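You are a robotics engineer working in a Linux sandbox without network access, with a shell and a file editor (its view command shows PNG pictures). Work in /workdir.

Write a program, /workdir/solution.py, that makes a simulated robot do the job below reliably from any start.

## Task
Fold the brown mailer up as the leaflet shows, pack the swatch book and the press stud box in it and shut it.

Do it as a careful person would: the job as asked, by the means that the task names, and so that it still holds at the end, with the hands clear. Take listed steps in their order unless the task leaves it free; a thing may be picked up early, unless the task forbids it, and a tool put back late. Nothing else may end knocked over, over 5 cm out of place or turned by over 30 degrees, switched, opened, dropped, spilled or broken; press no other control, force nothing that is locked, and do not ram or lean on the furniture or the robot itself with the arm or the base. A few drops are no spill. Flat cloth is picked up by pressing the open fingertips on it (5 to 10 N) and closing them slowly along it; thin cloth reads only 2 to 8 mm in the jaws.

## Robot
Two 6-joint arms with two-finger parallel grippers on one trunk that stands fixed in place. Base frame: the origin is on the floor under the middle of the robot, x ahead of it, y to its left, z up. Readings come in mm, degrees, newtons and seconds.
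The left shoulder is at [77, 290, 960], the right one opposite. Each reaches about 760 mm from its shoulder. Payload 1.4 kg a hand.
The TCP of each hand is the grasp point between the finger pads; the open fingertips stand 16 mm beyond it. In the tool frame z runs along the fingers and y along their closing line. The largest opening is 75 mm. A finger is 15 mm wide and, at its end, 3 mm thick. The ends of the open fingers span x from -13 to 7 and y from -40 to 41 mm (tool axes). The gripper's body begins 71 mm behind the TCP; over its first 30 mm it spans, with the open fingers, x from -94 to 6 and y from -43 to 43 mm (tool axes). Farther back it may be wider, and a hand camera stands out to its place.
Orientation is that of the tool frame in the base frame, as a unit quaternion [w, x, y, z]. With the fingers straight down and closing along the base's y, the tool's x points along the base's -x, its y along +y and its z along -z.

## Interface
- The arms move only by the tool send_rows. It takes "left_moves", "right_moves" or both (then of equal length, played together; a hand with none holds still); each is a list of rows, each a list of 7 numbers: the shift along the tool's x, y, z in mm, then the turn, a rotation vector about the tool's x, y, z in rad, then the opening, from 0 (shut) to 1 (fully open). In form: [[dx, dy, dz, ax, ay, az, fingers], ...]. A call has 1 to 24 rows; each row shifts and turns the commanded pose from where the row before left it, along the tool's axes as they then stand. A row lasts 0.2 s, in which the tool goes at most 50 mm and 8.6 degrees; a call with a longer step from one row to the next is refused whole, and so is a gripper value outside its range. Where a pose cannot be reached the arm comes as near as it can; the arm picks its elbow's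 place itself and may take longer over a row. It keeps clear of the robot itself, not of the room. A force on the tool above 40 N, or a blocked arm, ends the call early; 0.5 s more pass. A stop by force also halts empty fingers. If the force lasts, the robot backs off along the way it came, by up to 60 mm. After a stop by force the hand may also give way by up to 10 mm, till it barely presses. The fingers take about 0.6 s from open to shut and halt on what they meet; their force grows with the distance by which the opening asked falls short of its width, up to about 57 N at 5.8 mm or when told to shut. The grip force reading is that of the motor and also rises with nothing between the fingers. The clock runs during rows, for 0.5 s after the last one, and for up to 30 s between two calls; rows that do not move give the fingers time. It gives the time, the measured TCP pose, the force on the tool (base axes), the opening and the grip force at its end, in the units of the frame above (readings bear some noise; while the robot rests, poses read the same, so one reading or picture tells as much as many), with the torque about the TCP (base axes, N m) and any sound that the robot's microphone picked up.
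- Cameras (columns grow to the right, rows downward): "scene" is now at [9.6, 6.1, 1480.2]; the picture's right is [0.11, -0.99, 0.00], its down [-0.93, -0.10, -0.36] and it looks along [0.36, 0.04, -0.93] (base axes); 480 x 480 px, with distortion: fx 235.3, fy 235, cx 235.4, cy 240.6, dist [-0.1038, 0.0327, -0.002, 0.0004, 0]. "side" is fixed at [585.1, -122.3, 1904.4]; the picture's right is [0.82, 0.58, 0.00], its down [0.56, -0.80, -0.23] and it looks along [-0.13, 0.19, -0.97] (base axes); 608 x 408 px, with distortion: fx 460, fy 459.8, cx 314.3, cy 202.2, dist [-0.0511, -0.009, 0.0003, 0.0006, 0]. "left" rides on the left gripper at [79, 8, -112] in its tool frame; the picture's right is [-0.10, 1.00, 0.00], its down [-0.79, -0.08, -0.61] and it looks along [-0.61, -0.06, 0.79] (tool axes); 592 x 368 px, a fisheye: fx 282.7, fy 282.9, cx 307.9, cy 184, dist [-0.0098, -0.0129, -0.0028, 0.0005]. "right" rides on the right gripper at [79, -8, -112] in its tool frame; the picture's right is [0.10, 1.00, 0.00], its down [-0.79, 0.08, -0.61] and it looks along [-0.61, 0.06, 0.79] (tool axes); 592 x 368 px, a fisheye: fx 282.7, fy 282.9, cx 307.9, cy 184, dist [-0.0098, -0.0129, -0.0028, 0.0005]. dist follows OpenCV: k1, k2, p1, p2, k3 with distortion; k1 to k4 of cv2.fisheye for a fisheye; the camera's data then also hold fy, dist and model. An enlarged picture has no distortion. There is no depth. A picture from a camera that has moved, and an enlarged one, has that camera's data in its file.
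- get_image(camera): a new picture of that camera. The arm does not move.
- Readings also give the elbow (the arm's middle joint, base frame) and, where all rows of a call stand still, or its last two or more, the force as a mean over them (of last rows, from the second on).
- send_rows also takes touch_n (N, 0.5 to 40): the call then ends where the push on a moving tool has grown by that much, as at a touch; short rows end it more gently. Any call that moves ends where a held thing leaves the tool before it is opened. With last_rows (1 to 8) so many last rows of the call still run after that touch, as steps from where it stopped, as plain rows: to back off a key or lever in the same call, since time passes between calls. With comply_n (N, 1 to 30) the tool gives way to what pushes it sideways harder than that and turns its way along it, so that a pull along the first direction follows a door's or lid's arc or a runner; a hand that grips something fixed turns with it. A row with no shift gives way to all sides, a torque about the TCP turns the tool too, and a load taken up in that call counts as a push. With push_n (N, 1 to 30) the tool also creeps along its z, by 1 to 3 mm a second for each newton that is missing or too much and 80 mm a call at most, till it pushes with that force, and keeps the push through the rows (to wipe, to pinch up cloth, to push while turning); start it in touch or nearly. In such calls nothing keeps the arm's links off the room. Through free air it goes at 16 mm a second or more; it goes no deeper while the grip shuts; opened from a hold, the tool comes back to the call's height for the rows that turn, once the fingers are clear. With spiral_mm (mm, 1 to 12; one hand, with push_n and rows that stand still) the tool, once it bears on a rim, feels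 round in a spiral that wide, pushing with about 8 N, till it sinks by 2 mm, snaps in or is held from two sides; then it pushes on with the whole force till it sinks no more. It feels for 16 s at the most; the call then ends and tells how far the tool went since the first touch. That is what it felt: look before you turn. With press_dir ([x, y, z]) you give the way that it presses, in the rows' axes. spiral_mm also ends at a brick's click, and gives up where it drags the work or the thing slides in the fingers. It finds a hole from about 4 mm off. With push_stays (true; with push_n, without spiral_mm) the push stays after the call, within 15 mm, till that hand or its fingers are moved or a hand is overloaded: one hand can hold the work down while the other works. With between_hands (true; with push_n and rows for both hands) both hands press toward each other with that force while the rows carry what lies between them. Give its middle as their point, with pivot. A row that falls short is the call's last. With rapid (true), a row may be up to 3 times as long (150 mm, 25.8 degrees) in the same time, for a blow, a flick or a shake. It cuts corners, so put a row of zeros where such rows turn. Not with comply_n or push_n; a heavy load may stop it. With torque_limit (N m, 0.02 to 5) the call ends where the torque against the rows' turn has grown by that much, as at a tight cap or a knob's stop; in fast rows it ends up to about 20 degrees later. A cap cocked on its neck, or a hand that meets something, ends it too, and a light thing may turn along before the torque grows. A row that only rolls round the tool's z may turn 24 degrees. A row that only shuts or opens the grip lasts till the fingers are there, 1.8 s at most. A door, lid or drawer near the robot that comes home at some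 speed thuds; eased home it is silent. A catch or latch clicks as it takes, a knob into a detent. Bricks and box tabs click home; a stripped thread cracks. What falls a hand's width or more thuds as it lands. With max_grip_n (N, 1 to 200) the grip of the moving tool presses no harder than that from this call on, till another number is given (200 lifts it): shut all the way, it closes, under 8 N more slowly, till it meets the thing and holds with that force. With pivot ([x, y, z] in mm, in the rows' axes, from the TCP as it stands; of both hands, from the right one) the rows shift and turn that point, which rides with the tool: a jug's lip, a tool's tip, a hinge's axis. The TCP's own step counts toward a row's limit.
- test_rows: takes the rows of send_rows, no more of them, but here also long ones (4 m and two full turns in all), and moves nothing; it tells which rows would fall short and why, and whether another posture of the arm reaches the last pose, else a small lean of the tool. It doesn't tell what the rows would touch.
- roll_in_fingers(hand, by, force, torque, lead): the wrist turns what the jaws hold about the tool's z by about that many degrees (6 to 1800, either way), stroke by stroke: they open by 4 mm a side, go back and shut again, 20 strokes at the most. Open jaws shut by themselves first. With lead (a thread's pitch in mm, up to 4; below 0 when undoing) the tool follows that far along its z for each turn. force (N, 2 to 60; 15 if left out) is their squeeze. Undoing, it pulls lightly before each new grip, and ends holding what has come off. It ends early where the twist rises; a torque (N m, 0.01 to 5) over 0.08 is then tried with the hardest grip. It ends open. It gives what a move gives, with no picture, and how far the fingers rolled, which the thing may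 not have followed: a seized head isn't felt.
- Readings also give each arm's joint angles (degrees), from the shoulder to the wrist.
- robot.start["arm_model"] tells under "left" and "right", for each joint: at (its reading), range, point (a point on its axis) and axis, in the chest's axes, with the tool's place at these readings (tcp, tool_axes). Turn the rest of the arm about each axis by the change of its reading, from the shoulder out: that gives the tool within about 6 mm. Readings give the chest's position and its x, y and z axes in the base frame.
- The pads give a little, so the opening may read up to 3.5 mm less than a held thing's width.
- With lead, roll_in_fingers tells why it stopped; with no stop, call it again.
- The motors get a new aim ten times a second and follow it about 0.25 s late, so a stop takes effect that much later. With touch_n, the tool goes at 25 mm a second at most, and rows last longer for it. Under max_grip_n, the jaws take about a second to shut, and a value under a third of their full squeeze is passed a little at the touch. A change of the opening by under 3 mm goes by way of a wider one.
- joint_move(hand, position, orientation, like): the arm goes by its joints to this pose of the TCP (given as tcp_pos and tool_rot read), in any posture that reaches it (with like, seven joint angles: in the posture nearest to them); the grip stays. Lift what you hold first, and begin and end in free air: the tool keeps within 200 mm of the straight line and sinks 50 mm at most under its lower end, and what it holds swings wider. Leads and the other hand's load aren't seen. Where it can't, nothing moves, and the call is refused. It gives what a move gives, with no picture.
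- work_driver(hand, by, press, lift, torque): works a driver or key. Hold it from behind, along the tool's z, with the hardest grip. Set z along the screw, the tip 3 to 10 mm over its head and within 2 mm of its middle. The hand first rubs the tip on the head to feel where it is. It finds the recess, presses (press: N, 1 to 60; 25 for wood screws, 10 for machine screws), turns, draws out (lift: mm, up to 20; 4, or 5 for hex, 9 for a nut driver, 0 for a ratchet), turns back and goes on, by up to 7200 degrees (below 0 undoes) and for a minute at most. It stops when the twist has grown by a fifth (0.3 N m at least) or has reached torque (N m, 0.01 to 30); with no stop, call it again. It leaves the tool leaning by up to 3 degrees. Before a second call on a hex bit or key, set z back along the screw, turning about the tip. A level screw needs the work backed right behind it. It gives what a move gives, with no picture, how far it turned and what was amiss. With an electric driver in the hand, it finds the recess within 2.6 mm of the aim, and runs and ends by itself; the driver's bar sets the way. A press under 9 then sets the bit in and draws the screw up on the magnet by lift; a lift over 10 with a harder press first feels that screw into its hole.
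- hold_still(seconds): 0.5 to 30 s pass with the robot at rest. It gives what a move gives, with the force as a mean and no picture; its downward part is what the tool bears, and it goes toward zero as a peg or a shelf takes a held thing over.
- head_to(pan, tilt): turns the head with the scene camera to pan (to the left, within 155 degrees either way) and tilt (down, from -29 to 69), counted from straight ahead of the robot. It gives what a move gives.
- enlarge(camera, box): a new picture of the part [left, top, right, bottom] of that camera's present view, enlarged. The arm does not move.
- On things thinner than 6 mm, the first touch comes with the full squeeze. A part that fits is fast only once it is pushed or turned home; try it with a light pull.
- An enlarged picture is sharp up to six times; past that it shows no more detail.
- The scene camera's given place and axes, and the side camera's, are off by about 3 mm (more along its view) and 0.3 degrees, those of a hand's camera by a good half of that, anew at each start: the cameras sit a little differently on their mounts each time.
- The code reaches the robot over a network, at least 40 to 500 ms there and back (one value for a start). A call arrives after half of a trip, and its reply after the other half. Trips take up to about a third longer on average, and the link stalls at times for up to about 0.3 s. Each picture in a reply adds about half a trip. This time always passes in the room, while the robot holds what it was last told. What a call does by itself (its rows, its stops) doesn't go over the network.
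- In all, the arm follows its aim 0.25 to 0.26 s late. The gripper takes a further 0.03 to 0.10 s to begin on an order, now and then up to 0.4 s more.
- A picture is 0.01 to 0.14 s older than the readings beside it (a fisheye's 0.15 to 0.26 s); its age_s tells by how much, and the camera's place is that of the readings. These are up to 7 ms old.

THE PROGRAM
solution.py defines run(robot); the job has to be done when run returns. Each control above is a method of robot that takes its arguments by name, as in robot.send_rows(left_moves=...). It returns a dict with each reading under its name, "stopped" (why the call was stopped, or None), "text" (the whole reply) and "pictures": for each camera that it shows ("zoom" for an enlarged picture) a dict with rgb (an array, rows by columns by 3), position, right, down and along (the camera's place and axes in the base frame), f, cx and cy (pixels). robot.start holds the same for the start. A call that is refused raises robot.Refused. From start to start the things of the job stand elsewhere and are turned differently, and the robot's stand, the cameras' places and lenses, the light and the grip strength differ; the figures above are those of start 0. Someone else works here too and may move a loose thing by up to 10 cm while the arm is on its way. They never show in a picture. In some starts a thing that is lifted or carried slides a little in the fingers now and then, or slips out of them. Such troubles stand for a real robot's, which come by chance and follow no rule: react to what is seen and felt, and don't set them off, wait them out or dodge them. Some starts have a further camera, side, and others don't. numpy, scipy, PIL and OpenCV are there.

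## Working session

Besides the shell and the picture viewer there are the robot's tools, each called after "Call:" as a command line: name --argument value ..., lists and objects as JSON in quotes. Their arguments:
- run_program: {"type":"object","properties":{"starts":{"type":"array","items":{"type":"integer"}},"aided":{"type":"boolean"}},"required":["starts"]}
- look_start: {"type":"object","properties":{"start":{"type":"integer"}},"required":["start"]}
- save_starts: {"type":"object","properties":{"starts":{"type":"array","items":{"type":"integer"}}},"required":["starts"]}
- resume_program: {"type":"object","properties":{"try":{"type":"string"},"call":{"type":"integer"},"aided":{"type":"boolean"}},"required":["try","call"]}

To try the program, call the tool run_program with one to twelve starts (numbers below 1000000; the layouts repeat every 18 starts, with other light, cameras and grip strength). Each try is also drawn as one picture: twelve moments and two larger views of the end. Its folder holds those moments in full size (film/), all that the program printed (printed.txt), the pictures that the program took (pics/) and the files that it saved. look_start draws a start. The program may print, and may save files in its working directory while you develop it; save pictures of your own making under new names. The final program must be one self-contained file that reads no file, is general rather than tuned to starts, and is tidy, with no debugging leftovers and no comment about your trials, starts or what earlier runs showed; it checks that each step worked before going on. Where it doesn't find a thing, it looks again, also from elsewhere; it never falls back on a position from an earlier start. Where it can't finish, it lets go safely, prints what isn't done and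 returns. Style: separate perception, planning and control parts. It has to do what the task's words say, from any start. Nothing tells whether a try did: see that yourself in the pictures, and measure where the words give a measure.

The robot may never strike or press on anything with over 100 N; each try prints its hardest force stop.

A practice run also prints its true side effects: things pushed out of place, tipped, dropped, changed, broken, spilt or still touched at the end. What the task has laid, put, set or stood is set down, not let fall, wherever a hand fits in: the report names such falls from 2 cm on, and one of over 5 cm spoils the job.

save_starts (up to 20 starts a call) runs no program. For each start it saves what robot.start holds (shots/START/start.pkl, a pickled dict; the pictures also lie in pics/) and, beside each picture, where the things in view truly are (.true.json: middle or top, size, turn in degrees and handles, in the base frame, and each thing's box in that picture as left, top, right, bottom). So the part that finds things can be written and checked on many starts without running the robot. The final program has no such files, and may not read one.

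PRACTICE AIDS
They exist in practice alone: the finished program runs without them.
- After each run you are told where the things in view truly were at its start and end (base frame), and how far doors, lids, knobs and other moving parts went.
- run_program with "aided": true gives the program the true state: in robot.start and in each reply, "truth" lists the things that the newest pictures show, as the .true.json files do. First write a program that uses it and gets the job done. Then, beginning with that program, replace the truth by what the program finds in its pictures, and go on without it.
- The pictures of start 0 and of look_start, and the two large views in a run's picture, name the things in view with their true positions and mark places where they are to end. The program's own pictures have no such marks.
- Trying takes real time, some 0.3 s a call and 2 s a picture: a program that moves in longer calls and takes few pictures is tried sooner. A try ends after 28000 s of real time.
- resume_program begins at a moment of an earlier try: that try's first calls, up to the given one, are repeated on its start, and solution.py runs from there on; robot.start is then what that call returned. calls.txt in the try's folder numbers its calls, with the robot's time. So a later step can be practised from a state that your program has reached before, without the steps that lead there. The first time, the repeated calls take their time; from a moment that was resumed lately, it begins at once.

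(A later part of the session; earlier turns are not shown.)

```bash
cd /workdir && ls -la src tools exp runs | head -150
```

```text
## ctx4
028: ear press on ear tops slid off (fragile; dropped). walk_under arc to 70 OK (o=64 -> rest 30). Ideas: F) overbend F,B to 140 + hold (rest~81) and roll over anyway; H) other hand pinches BOTH its ears at X=0 with light grip and strokes down.
tools/sim.py = my own offline mujoco surrogate (dev only, never in solution).
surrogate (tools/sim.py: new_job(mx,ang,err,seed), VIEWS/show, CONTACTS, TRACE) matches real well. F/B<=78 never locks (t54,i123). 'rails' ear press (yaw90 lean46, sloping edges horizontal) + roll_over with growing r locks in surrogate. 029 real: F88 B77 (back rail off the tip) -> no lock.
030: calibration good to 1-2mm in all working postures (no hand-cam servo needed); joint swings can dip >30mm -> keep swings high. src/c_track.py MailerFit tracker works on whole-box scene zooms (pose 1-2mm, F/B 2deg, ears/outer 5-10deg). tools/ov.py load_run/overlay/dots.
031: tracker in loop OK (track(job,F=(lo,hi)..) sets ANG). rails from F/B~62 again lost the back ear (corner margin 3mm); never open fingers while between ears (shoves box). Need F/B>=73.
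exp:
total 92
drwxr-xr-x 2 agent agent 4096 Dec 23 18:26 .
drwxr-xr-x 9 agent agent 4096 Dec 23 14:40 ..
-rw-r--r-- 1 agent agent 1064 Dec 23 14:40 e1.py
-rw-r--r-- 1 agent agent 2166 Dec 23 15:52 e10.py
-rw-r--r-- 1 agent agent 1263 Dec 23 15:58 e11.py
-rw-r--r-- 1 agent agent 1674 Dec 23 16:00 e12.py
-rw-r--r-- 1 agent agent 1678 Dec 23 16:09 e13.py
-rw-r--r-- 1 agent agent 1724 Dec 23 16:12 e14.py
-rw-r--r-- 1 agent agent 1074 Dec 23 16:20 e15.py
-rw-r--r-- 1 agent agent 2394 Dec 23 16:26 e16.py
-rw-r--r-- 1 agent agent 1477 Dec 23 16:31 e17.py
-rw-r--r-- 1 agent agent  728 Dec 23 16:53 e18.py
-rw-r--r-- 1 agent agent  391 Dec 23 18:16 e19.py
-rw-r--r-- 1 agent agent 1226 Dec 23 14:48 e2.py
-rw-r--r-- 1 agent agent  776 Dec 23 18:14 e20.py
-rw-r--r-- 1 agent agent 1042 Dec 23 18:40 e21.py
-rw-r--r-- 1 agent agent 1717 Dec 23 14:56 e3.py
-rw-r--r-- 1 agent agent 1372 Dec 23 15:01 e4.py
-rw-r--r-- 1 agent agent 1957 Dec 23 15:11 e5.py
-rw-r--r-- 1 agent agent  888 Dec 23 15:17 e6.py
-rw-r--r-- 1 agent agent 1604 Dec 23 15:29 e7.py
-rw-r--r-- 1 agent agent 1676 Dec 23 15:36 e8.py
-rw-r--r-- 1 agent agent 2482 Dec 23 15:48 e9.py

runs:
total 140
drwxr-xr-x 35 agent agent 4096 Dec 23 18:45 .
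drwxr-xr-x  9 agent agent 4096 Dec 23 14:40 ..
drwxr-xr-x  4 agent agent 4096 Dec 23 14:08 002_start5
drwxr-xr-x  4 agent agent 4096 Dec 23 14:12 003_start5
drwxr-xr-x  4 agent agent 4096 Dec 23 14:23 004_start0
drwxr-xr-x  4 agent agent 4096 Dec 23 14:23 004_start13
drwxr-xr-x  4 agent agent 4096 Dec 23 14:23 004_start3
drwxr-xr-x  4 agent agent 4096 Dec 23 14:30 005_start13
drwxr-xr-x  4 agent agent 4096 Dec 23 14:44 006_start13
drwxr-xr-x  4 agent agent 4096 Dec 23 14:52 007_start13
drwxr-xr-x  4 agent agent 4096 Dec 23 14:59 008_start13
drwxr-xr-x  4 agent agent 4096 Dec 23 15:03 009_start13
drwxr-xr-x  4 agent agent 4096 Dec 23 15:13 010_start13
drwxr-xr-x  4 agent agent 4096 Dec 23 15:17 011_start13
drwxr-xr-x  4 agent agent 4096 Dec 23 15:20 012_start13
drwxr-xr-x  4 agent agent 4096 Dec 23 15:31 013_start13
drwxr-xr-x  4 agent agent 4096 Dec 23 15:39 014_start13
drwxr-xr-x  4 agent agent 4096 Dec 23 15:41 015_start13
drwxr-xr-x  4 agent agent 4096 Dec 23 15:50 016_start13
drwxr-xr-x  4 agent agent 4096 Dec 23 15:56 017_start13
drwxr-xr-x  4 agent agent 4096 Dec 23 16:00 018_start13
drwxr-xr-x  4 agent agent 4096 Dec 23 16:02 019_start13
drwxr-xr-x  4 agent agent 4096 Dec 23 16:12 020_start13
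drwxr-xr-x  4 agent agent 4096 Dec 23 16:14 021_start13
drwxr-xr-x  4 agent agent 4096 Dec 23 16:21 022_start13
drwxr-xr-x  4 agent agent 4096 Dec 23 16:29 023_start13
drwxr-xr-x  4 agent agent 4096 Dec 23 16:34 024_start13
drwxr-xr-x  4 agent agent 4096 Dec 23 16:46 025_start13
drwxr-xr-x  4 agent agent 4096 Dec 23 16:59 026_start13
drwxr-xr-x  4 agent agent 4096 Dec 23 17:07 027_start13
drwxr-xr-x  4 agent agent 4096 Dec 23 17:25 028_start13
drwxr-xr-x  4 agent agent 4096 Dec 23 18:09 029_start13
drwxr-xr-x  4 agent agent 4096 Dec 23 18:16 030_start13
drwxr-xr-x  4 agent agent 4096 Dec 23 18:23 031_start13
drwxr-xr-x  4 agent agent 4096 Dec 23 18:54 032_start13

src:
total 88
drwxr-xr-x 2 agent agent  4096 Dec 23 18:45 .
drwxr-xr-x 9 agent agent  4096 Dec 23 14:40 ..
-rw-r--r-- 1 agent agent 15276 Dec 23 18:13 a_model.py
-rw-r--r-- 1 agent agent  9868 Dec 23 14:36 b_see.py
-rw-r--r-- 1 agent agent  7458 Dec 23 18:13 c_track.py
-rw-r--r-- 1 agent agent  9596 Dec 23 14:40 d_ctl.py
-rw-r--r-- 1 agent agent  1458 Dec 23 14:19 dev.py
-rw-r--r-- 1 agent agent  3456 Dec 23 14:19 kin.py
-rw-r--r-- 1 agent agent  2348 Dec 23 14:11 lib0.py
-rw-r--r-- 1 agent agent  2817 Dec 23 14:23 vis0.py
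-rw-r--r-- 1 agent agent  7634 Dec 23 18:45 x_ch.py
-rw-r--r-- 1 agent agent  2423 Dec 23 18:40 y_exp.py
-rw-r--r-- 1 agent agent  3904 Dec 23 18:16 z_dev.py

tools:
total 76
drwxr-xr-x 2 agent agent  4096 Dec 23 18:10 .
drwxr-xr-x 9 agent agent  4096 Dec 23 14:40 ..
-rwxr-xr-x 1 agent agent   577 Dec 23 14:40 build.py
-rw-r--r-- 1 agent agent  1275 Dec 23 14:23 cal1.py
-rw-r--r-- 1 agent agent  2286 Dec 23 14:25 cal2.py
-rwxr-xr-x 1 agent agent  3702 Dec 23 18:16 dry.py
-rw-r--r-- 1 agent agent  2376 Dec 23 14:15 fitfk.py
-rw-r--r-- 1 agent agent  2022 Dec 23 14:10 geo1.py
-rwxr-xr-x 1 agent agent   299 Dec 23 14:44 last.sh
-rw-r--r-- 1 agent agent   112 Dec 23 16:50 lib.py
-rwxr-xr-x 1 agent agent   335 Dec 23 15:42 log.py
-rwxr-xr-x 1 agent agent   580 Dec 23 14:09 mont.py
-rw-r--r-- 1 agent agent  2144 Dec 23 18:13 ov.py
-rw-r--r-- 1 agent agent 11077 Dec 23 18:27 sim.py
-rw-r--r-- 1 agent agent  1287 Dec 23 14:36 t1.py
-rw-r--r-- 1 agent agent  1239 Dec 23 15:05 t2.py
-rw-r--r-- 1 agent agent  1661 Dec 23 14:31 tip1.py
```

```bash
cd /workdir && cat src/a_model.py src/c_track.py
```

```text
"""Folds a roll-end mailer with two arms, packs two things in it and shuts it.

Units are mm, degrees and newtons.  The mailer's own frame has its origin on
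the table under the middle of the floor panel, X toward the lid, Y to the left
and Z up.
"""
from types import SimpleNamespace

import cv2
import numpy as np
from scipy.optimize import least_squares, minimize
from scipy.spatial import ConvexHull
from scipy.spatial.transform import Rotation


class Failure(Exception):
    """A step of the job could not be done."""


# =============================================================================
# Models: geometry, the arms and the mailer
# =============================================================================

EX, EY, EZ = np.eye(3)
SIDE = {"left": 1, "right": -1}
TABLE_Z = 740.0


def vec(*values):
    return np.array(values, float)


def unit(v):
    return v / (np.linalg.norm(v, axis=-1, keepdims=True) + 1e-12)


def cos(angle):
    return np.cos(np.radians(angle))


def sin(angle):
    return np.sin(np.radians(angle))


def atan2(y, x):
    return np.degrees(np.arctan2(y, x))


def wrap(angle, period=360.0):
    return (angle + period / 2) % period - period / 2


def rx(angle):
    c, s = cos(angle), sin(angle)
    return np.array([[1, 0, 0], [0, c, -s], [0, s, c]])


def ry(angle):
    c, s = cos(angle), sin(angle)
    return np.array([[c, 0, s], [0, 1, 0], [-s, 0, c]])


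def rz(angle):
    c, s = cos(angle), sin(angle)
    return np.array([[c, -s, 0], [s, c, 0], [0, 0, 1]])


def from_rotvec(v):
    return cv2.Rodrigues(np.radians(np.asarray(v, float)))[0]


def to_rotvec(R):
    return np.degrees(Rotation.from_matrix(R).as_rotvec())


class Pose:
    """A rigid placement: `a @ b` chains two, `a(points)` maps points."""

    def __init__(self, p=(0, 0, 0), R=None):
        self.p = np.asarray(p, float)
        self.R = np.eye(3) if R is None else R

    def __matmul__(self, other):
        return Pose(self(other.p), self.R @ other.R)

    def __call__(self, points):
        return np.asarray(points, float) @ self.R.T + self.p

    def inv(self):
        return Pose(-self.R.T @ self.p, self.R.T)

    def nudged(self, x):
        """Shifted by x[:3] and turned on the spot by x[3:], in outer axes."""
        return Pose(self.p + x[:3], from_rotvec(x[3:6]) @ self.R)

    def minus(self, other):
        return np.r_[self.p - other.p, to_rotvec(self.R @ other.R.T)]

    def shifted(self, by):
        return Pose(self.p + by, self.R)

    @property
    def heading(self):
        return atan2(self.R[1, 0], self.R[0, 0])


def on_table(x, y, heading):
    return Pose((x, y, TABLE_Z), rz(heading))


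def turn_about(point, R):
    point = np.asarray(point, float)
    return Pose(point - R @ point, R)


# ---- arms -------------------------------------------------------------------

JOINT_LOW = vec(-148, -88, 2, -88, 2, -118)
JOINT_HIGH = vec(173, 118, 175, 88, 178, 118)
UPPER_ARM, FOREARM, WRIST = 264.0, vec(-60, 0, 245), 74.0
WRIST_TO_TCP = vec(44, 0, 166.3)
TIP = vec(0, 0, 16)
FULL_OPENING = 75.0
SERVO_GIVE = np.degrees(1 / vec(80, 80, 80, 10, 10, 10))   # degrees per N m, seen in the readings
LINK_GIVE = vec(0.05, 0.05, 0.07, 0.65, 0.6, 0.5)          # degrees per N m, not seen in them


def arm_base(hand):
    return vec(60, 300 * SIDE[hand], 960)


def arm_chain(hand, q):
    """Points on the six joint axes, the axes, and the tool's pose."""
    s = SIDE[hand]
    R1 = rz(-s * q[0])
    R2 = R1 @ ry(q[1])
    R3 = R2 @ ry(q[2])
    R4 = R3 @ ry(q[3])
    R6 = R4 @ rx(-s * (q[4] - 90)) @ rz(-s * q[5])
    points = np.cumsum([arm_base(hand), 20 * R1[:, 0], UPPER_ARM * R2[:, 2], R3 @ FOREARM,
                        WRIST * R4[:, 2], np.zeros(3)], axis=0)
    axes = np.array([-s * EZ, R1[:, 1], R1[:, 1], R1[:, 1], -s * R4[:, 0], -s * R6[:, 2]])
    return points, axes, Pose(points[5] + R6 @ WRIST_TO_TCP, R6)


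def forward(hand, q):
    return arm_chain(hand, q)[2]


def inverse(hand, pose):
    """Joint angles for a tool pose, and how far inside the arm's limits it lies."""
    s = SIDE[hand]
    w = pose.p - pose.R @ WRIST_TO_TCP - arm_base(hand)
    azimuth = atan2(w[1], w[0])
    M = rz(-azimuth) @ pose.R
    swing = np.degrees(np.arcsin(np.clip(-M[1, 2], -1, 1)))
    pitch = atan2(M[0, 2], M[2, 2]) % 360
    roll = atan2(M[1, 0], M[1, 1])
    r = np.hypot(w[0], w[1]) - 20 - WRIST * sin(pitch)
    z = w[2] - WRIST * cos(pitch)
    fore = np.linalg.norm(FOREARM)
    bend = np.degrees(np.arccos(np.clip((r * r + z * z - UPPER_ARM ** 2 - fore ** 2) / (2 * UPPER_ARM * fore), -1, 1)))
    shoulder = atan2(r, z) - atan2(fore * sin(bend), UPPER_ARM + fore * cos(bend))
    elbow = bend + atan2(-FOREARM[0], FOREARM[2])
    q = vec(-s * azimuth, shoulder, elbow, pitch - shoulder - elbow, 90 - s * swing, -s * roll)
    return q, min((q - JOINT_LOW).min(), (JOINT_HIGH - q).min(), (UPPER_ARM + fore - np.hypot(r, z)) / 2)


def weight_torques(hand, q):
    points, axes, tool = arm_chain(hand, q)
    centres = np.array([(points[1] + points[2]) / 2, (points[2] + points[3]) / 2, points[4], points[5],
                        tool((-40, 0, -90))])
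    weights = -9.81 * vec(1.47, 0.98, 0.47, 0.4, 0.6)
    levers = np.array([(weights[max(j - 1, 0):, None] * (centres[max(j - 1, 0):] - points[j])).sum(0)
                       for j in range(6)])
    return (axes[:, 0] * levers[:, 1] - axes[:, 1] * levers[:, 0]) / 1000


def push_torques(hand, q, force, at=TIP):
    points, axes, tool = arm_chain(hand, q)
    return np.cross(axes, tool(at) - points) @ force / 1000


class ArmErrors:
    """Maps joint readings to the true poses of the tool and of its camera.

    The parameters are the joints' zero offsets, the error of the arm's
    mounting and the error of the camera's mounting.
    """

    EXPECTED = np.r_[np.zeros(6), 0, 0, 5, 0, -0.9, 0, np.zeros(6)]
    SPREAD = np.r_[1, 1, 1, 3, 3, 3, 8, 8, 8, 0.4, 0.4, 1, 1.8, 1.8, 1.8, 0.2, 0.2, 0.2]
    WORK_CENTRE = vec(400, 0, 800)

    def __init__(self, hand, params=None):
        self.hand = hand
        self.params = self.EXPECTED if params is None else params
        self.stand = turn_about(self.WORK_CENTRE, from_rotvec(self.params[9:12])).shifted(self.params[6:9])
        s = SIDE[hand]
        self.camera = Pose((79, 7.8 * s, -112.2), rz(5.6 * s) @ ry(-37.7) @ rz(90)).nudged(self.params[12:])

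    def tool(self, q, slack=0.0, force=None):
        """`slack` is the way the first joint last turned; `force` is what the tool exerts."""
        torque = weight_torques(self.hand, q)
        if force is not None:
            torque = torque - push_torques(self.hand, q, force)
        play = vec(0, 0.02, 0.02, 0.08, 0.08, 0) * np.tanh(torque / 0.05)
        play[0] = -0.14 * slack
        return self.stand @ forward(self.hand, q + self.params[:6] + LINK_GIVE * torque + play)

    def joints(self, pose, force=None):
        """Joint readings that put the tool at a true pose, and their margin to the limits."""
        q, margin = inverse(self.hand, self.stand.inv() @ pose)
        torque = weight_torques(self.hand, q)
        if force is not None:
            torque = torque - push_torques(self.hand, q, force)
        play = vec(0, 0.02, 0.02, 0.08, 0.08, 0) * np.tanh(torque / 0.05)
        q = q - self.params[:6] - LINK_GIVE * torque - play
        return q, min(margin + 2, (q - JOINT_LOW).min(), (JOINT_HIGH - q).min())


def tool_axes(yaw, lean=0.0, toward=0.0):
    """Fingers down with their sloping edge facing `yaw`, then pointed `lean` degrees toward `toward`."""
    return rz(toward) @ ry(-lean) @ rz(yaw - toward) @ np.diag([-1.0, 1.0, -1.0])


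def tool_at(point, R, at=TIP):
    """The tool pose that has its own point `at` on `point`."""
    return Pose(np.asarray(point, float) - R @ at, R)


# ---- mailer -----------------------------------------------------------------

CARD = 2.9
HALF_OUTLINE = [
    (-120.3, 0), (-120.3, 11.5), (-120.3, 100.3), (-118.3, 100.5), (-116.5, 129), (-102, 155.2), (-66, 155.2),
    (-62, 151.5), (-60.5, 152), (-60.5, 164.5), (-56.7, 165), (-53.5, 230.7), (-44, 230.7), (-41, 233.4),
    (-22, 233.4), (-19, 230.7), (19, 230.7), (22, 233.4), (41, 233.4), (44, 230.7), (53.5, 230.7), (56.7, 165),
    (60.5, 164.5), (60.5, 152), (62, 151.5), (66, 155.2), (102, 155.2), (116.5, 129), (118.3, 100.5), (121.5, 95),
    (124.5, 103), (130, 113), (142, 125.5), (154, 134.5), (171, 144.7), (209.5, 144.7), (228.5, 93), (234.5, 92.5),
    (235.5, 88), (268, 88), (276.5, 86.3), (283.5, 81.5), (288.3, 74.5), (290, 66), (290, 0)]
OUTLINE = np.array(HALF_OUTLINE + [(x, -y) for x, y in HALF_OUTLINE[-2:0:-1]], float)
SLOT = vec((19, 94.5), (44, 94.5), (44, 99), (19, 99))


def make_panels():
    """Each panel's parent, a point on its crease, the crease's axis, and its outline in the flat blank."""
    def both_halves(half):
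        return np.array(half + [(x, -y) for x, y in half[::-1]], float)

    panels = {
        "floor": (None, None, None, both_halves([(-59, 103.3), (59, 103.3)])),
        "front": ("floor", (-59, 0), EY, both_halves([(-59, 100.3), (-120.3, 100.3), (-120.3, 11.5), (-111, 4)])),
        "back": ("floor", (59, 0), -EY, both_halves([(59, 100.3), (120, 100.3)])),
        "lid": ("back", (120, 0), -EY, both_halves([(120, 92.5), (234.3, 92.5)])),
        "tuck": ("lid", (234.3, 0), -EY, both_halves([(234.3, 88), (268, 88), (283.5, 81.5), (290, 66)]))}
    ear = np.array([(62, 100), (118.3, 100), (116.5, 129), (102, 155.2), (66, 155.2), (62, 151.5)])
    wing = np.array([(121.5, 91.6), (124.5, 103), (130, 113), (142, 125.5), (154, 134.5), (171, 144.7),
                     (209.5, 144.7), (228.5, 91.6)])
    for hand, s in SIDE.items():
        def strip(near, near_x, far, far_x):
            return vec((-near_x, near), (near_x, near), (far_x, far), (-far_x, far)) * (1, s)

        panels[f"{hand} front ear"] = ("front", (0, 100 * s), s * EX, ear * (-1, s))
        panels[f"{hand} back ear"] = ("back", (0, 100 * s), s * EX, ear * (1, s))
        panels[f"{hand} wing"] = ("lid", (0, 91.6 * s), s * EX, wing * (1, s))
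        panels[f"{hand} outer"] = ("floor", (0, 103.3 * s), s * EX, strip(103.3, 60.5, 164.3, 60.5))
        panels[f"{hand} top"] = (f"{hand} outer", (0, 164.3 * s), s * EX, strip(164.3, 56.7, 171, 56.5))
        panels[f"{hand} inner"] = (f"{hand} top", (0, 171 * s), s * EX, strip(171, 56.5, 230.7, 53.5))
    return panels


PANELS = make_panels()


def crease(name, angle):
    """The motion of a panel that folds by `angle` about its own crease."""
    _, point, axis, _ = PANELS[name]
    return turn_about((*point, CARD / 2), from_rotvec(axis * angle))


def folded(name, angles):
    """Maps points of a panel from the flat blank to where these fold angles put them."""
    if name == "floor":
        return Pose()
    return folded(PANELS[name][0], angles) @ crease(name, angles.get(name, 0))


def edge_samples(polygon, step=6.0):
    """Points along a flat polygon's longer edges, and the outward normals there."""
    polygon = np.asarray(polygon, float)
    following = np.roll(polygon, -1, axis=0)
    winding = np.sign((polygon[:, 0] * following[:, 1] - polygon[:, 1] * following[:, 0]).sum())
    points, normals = [], []
    for a, b in zip(polygon, following):
        length = np.linalg.norm(b - a)
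        if length < 8:
            continue
        along = (b - a) / length
        count = max(1, int((length - 4) / step))
        for distance in 2 + (np.arange(count) + 0.5) * (length - 4) / count:
            points.append([*(a + along * distance), 0])
            normals.append([winding * along[1], -winding * along[0], 0])
    return np.array(points), np.array(normals)

def solid(points):
    """The planes of the convex body round the points, padded to a fixed count."""
    planes = np.unique(ConvexHull(points).equations.round(4), axis=0)
    return np.resize(planes, (12, 4))


def placed_solid(planes, pose):
    normals = planes[:, :3] @ pose.R.T
    return np.c_[normals, planes[:, 3] - normals @ pose.p]


def block(low, high):
    return np.array([(x, y, z) for x in (low[0], high[0]) for y in (low[1], high[1]) for z in (low[2], high[2])], float)


def hand_solids(hand, pose, opening, margin=6.0):
    """Generous convex bodies round the fingers, the gripper, its camera, the wrist and the forearm."""
    m, half = margin, opening / 2
    parts = [[(x, k * y, z) for z, back, thick in ((16 + m, -7, 3), (-75, -100, 28))
              for x in (back - m, 7 + m) for y in (half - m, half + thick + m)] for k in (1, -1)]
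    parts += [block((-100 - m, -50 - m, -105 - m), (10 + m, 50 + m, -60)), block((-85, -42, -205), (5, 42, -100)),
              block((0, -16, -135), (68, 16, -103))]
    solids = [placed_solid(solid(np.array(part, float)), pose) for part in parts]
    joints, axes, _ = arm_chain(hand, inverse(hand, pose)[0])
    for a, b in ((joints[4], joints[4] + 100 * SIDE[hand] * axes[4]), (joints[4], joints[3]), (joints[3], joints[2])):
        along = Rotation.align_vectors([b - a, axes[3]], [EZ, EY], [np.inf, 1])[0].as_matrix()
        solids.append(placed_solid(solid(block((-42, -46, -25), (42, 46, np.linalg.norm(b - a) + 15))), Pose(a, along)))
    return solids + [placed_solid(solid(block((62, -30, -142), (104, 30, -98))), pose)]


def family(name):
    """A panel and all that hangs on it."""
    return [name] + [member for child in PANELS if PANELS[child][0] == name for member in family(child)]


def panel_edges(name):
    """Points on a panel's edges, on both its faces, their tangents, and the crease each lies on ('' if cut)."""
    points, normals = edge_samples(PANELS[name][3], 3.5 if "ear" in name else 6.0)
    if name == "floor":
        slots = [edge_samples(SLOT * (x, y), 4.0) for x in (1, -1) for y in (1, -1)]
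        points, normals = (np.vstack(part) for part in zip((points, normals), *slots))
    creases = np.full(len(points), "", object)
    for other, (parent, _, _, outline) in PANELS.items():
        if parent == name or other == PANELS[name][0]:
            joined = [cv2.pointPolygonTest(outline.astype(np.float32), tuple(p[:2]), False) > 0 for p in points + normals]
            creases[joined] = other if parent == name else name
    return np.r_[points, points + CARD * EZ], np.tile(np.cross(EZ, normals), (2, 1)), np.tile(creases, 2)


PANEL_EDGES = {name: panel_edges(name) for name in PANELS}
PANEL_SOLIDS = {name: solid([(x, y, z) for x, y in outline for z in (0, CARD)]) + (0, 0, 0, 0.15)
                for name, (_, _, _, outline) in PANELS.items()}


class Mailer:
    """Where the mailer lies and how far each of its creases is folded."""

    def __init__(self, pose, angles=None):
        self.pose = pose
        self.angles = {name: 0.0 for name in PANELS} | (angles or {})

    def __getitem__(self, name):
        return self.angles[name]

    def changed(self, angles=None, pose=None):
        return Mailer(pose or self.pose, self.angles | (angles or {}))

    def panel(self, name):
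        return self.pose @ folded(name, self.angles)

    def solids(self):
        return [placed_solid(PANEL_SOLIDS[name], self.panel(name)) for name in PANELS]

    def corners(self, names=PANELS):
        return np.vstack([self.panel(name)(np.pad(PANELS[name][3], ((0, 0), (0, 1)))) for name in names])


def first_hit(eye, points, solids):
    """How far along the sight line to each point the first solid lies: 1 at the point, infinite for none."""
    if not solids:
        return np.full(len(points), np.inf)
    planes = np.array(solids, np.float32).transpose(1, 0, 2)
    slope = planes[..., :3] @ (points - eye).T.astype(np.float32) + 1e-9
    crossing = -(planes[..., :3] @ eye.astype(np.float32) + planes[..., 3])[..., None] / slope
    enter, leave = np.where(slope < 0, crossing, 0).max(0), np.where(slope > 0, crossing, np.inf).min(0)
    return np.where((enter < leave) & (enter > 0), enter, np.inf).min(0)


class MailerFit:
    """Fits the partly folded mailer to the edges in one view; `occluders` are solids that may hide it."""

    def __init__(self, view, occluders=()):
        self.view, self.occluders = view, list(occluders)
        smooth = cv2.GaussianBlur(view.rgb, (0, 0), 0.8)
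        warm = warmth(smooth)
        lit = smooth.mean(-1) > 45
        grey, brown = np.percentile(warm[lit], (6, 90))
        card = np.clip(((warm - grey) / max(brown - grey, 0.3) - 0.2) / 0.5, 0, 1)
        self.features = np.dstack([np.log(smooth.mean(-1) + 15), card]).astype(np.float32)

    def edges(self, mailer, names=PANELS, width=3.0):
        """The edge points in sight, their pixels, the ways across them, and whether card lies on either side."""
        view, eye, solids = self.view, self.view.pose.p, mailer.solids()
        owners, flat, points, tangents = [], [], [], []
        for name in names:
            p, t, creases = PANEL_EDGES[name]
            sharp = np.array([not c or mailer[c] > 25 for c in creases])
            pose = mailer.panel(name)
            owners += [name] * sharp.sum()
            flat.append(p[sharp]), points.append(pose(p[sharp])), tangents.append(t[sharp] @ pose.R.T)
        owners, flat, points, tangents = np.array(owners), np.vstack(flat), np.vstack(points), np.vstack(tangents)
        aside = np.cross(unit(points - eye), tangents)
        keep = (first_hit(eye, points, solids + self.occluders) > 1) & view.shows(view.project(points), 6)
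        owners, flat, points, tangents, aside = owners[keep], flat[keep], points[keep], tangents[keep], aside[keep]
        pixels, across = image_normals(view, points, unit(aside), tangents)
        step = unit(aside) * (width * np.linalg.norm(points - eye, axis=1) / view.data["f"])[:, None]

        def card_at(targets):
            depth = first_hit(eye, targets, solids)
            hit = np.abs(mailer.pose.inv()(eye + np.minimum(depth, 9)[:, None] * (targets - eye)))
            return np.isfinite(depth) & ~np.all((hit > (*SLOT[0], 0)) & (hit < (*SLOT[2], CARD)), axis=1)

        card = np.stack([card_at(points - step), card_at(points + step)], -1)
        return SimpleNamespace(owners=owners, flat=flat, points=points, pixels=pixels, across=across, card=card,
                               width=width, weight=np.linalg.norm(aside, axis=1))

    def support(self, edges, pixels):
        """How well the picture bears out each edge point if it lay at `pixels`: up to 1, below 0 if not."""
        if not len(edges.points):
            return np.zeros(pixels.shape[:-1])
        grid = pixels.reshape(-1, len(edges.points), 2)
        left, before, after, right = (sample(self.features, grid + k * edges.width * edges.across)
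                                      for k in (-1, -1 / 3, 1 / 3, 1))
        wrong = np.abs(left[..., 1] - edges.card[:, 0]) + np.abs(right[..., 1] - edges.card[:, 1])
        outline = np.diff(edges.card.astype(int))[:, 0]
        step = after - before
        contrast = np.where(outline, 1.5 * outline * step[..., 1], 0.9 * np.tanh(np.abs(step[..., 0]) / 0.2))
        return np.clip(contrast - 0.2 - 0.6 * wrong, -0.8, 1.3).reshape(pixels.shape[:-1])

    def slide(self, mailer, reach, turn, names=PANELS):
        """The best place on a grid of shifts and turns along the table."""
        scale = self.view.data["f"] / np.linalg.norm(mailer.pose.p - self.view.pose.p)
        edges = self.edges(mailer, names, max(3.0, 0.4 * reach * scale))
        local = mailer.pose.inv()(edges.points)
        shifts = np.linspace(-reach, reach, 13)
        poses = [mailer.pose.nudged(vec(x, y, 0, 0, 0, a)) for x in shifts for y in shifts
                 for a in np.linspace(-turn, turn, 9)]
        scores = self.support(edges, self.view.project(np.array([pose(local) for pose in poses]))) @ edges.weight
        return mailer.changed(pose=poses[scores.argmax()])

    def scan(self, mailer, name, low, high):
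        """The best angle of one crease."""
        angles = np.arange(low, high + 0.1, 0.75 if len(family(name)) > 3 else 1.25)
        scores = []
        for angle in angles:
            edges = self.edges(mailer.changed({name: angle}), family(name))
            scores.append(self.support(edges, edges.pixels) @ edges.weight - 0.03 * abs(angle - mailer[name]))
        return mailer.changed({name: angles[np.argmax(scores)]})

    def refine(self, mailer, spread, creases):
        """Settles the pose (within `spread`) and the angles of `creases` on the nearest edges."""
        def varied(x):
            return mailer.changed({name: mailer[name] + a for name, a in zip(creases, x[6:])}, mailer.pose.nudged(x))

        def pixels_at(x):
            state, points = varied(x), np.zeros_like(edges.flat)
            for name in set(edges.owners):
                points[edges.owners == name] = state.panel(name)(edges.flat[edges.owners == name])
            return self.view.project(points)

        x = np.zeros(6 + len(creases))
        prior = np.diag(1 / np.square(np.r_[spread, np.full(len(creases), 2.0)]))
        for reach in (4, 2.5, 1.5):
            edges = self.edges(varied(x))
            if len(edges.points) < 20:
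                break
            steps = np.arange(-reach, reach + 0.1, 0.25)
            scores = self.support(edges, edges.pixels + steps[:, None, None] * edges.across)
            best = (scores - 0.02 * steps[:, None] ** 2).argmax(0)
            found = (scores.max(0) > 0.25) & (best > 0) & (best < len(steps) - 1)
            jacobian = np.stack([((pixels_at(x + 0.01 * e) - edges.pixels) * edges.across).sum(1) / 0.01
                                 for e in np.eye(len(x))], 1)
            x = x + robust_step(jacobian[found], steps[best][found], prior, x, reach)[0]
        return varied(x)

    def agreement(self, mailer, names=PANELS):
        """The share of these panels' edge points in sight that the picture bears out, and their count."""
        edges = self.edges(mailer, names)
        scores = self.support(edges, edges.pixels + vec(-1, 0, 1)[:, None, None] * edges.across).max(0)
        return (scores > 0.1).sum() / max(len(scores), 1), len(scores)

    def follow(self, mailer, ranges):
        """Finds the mailer near its last state; `ranges` bounds the creases that may have changed much."""
        changing = {member for name in ranges for member in family(name)}
        steady = [name for name in PANELS if name not in changing]
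        mailer = self.slide(self.slide(mailer, 24, 8, steady), 6, 2, steady)
        for again in (False, True):
            for name, (low, high) in ranges.items():
                mailer = self.scan(mailer, name, low, high)
            if not again:
                mailer = self.slide(self.slide(mailer, 12, 3), 4, 1)
        return self.refine(mailer, (3, 3, 0.01, 0.001, 0.001, 1), list(PANELS)[1:])
```

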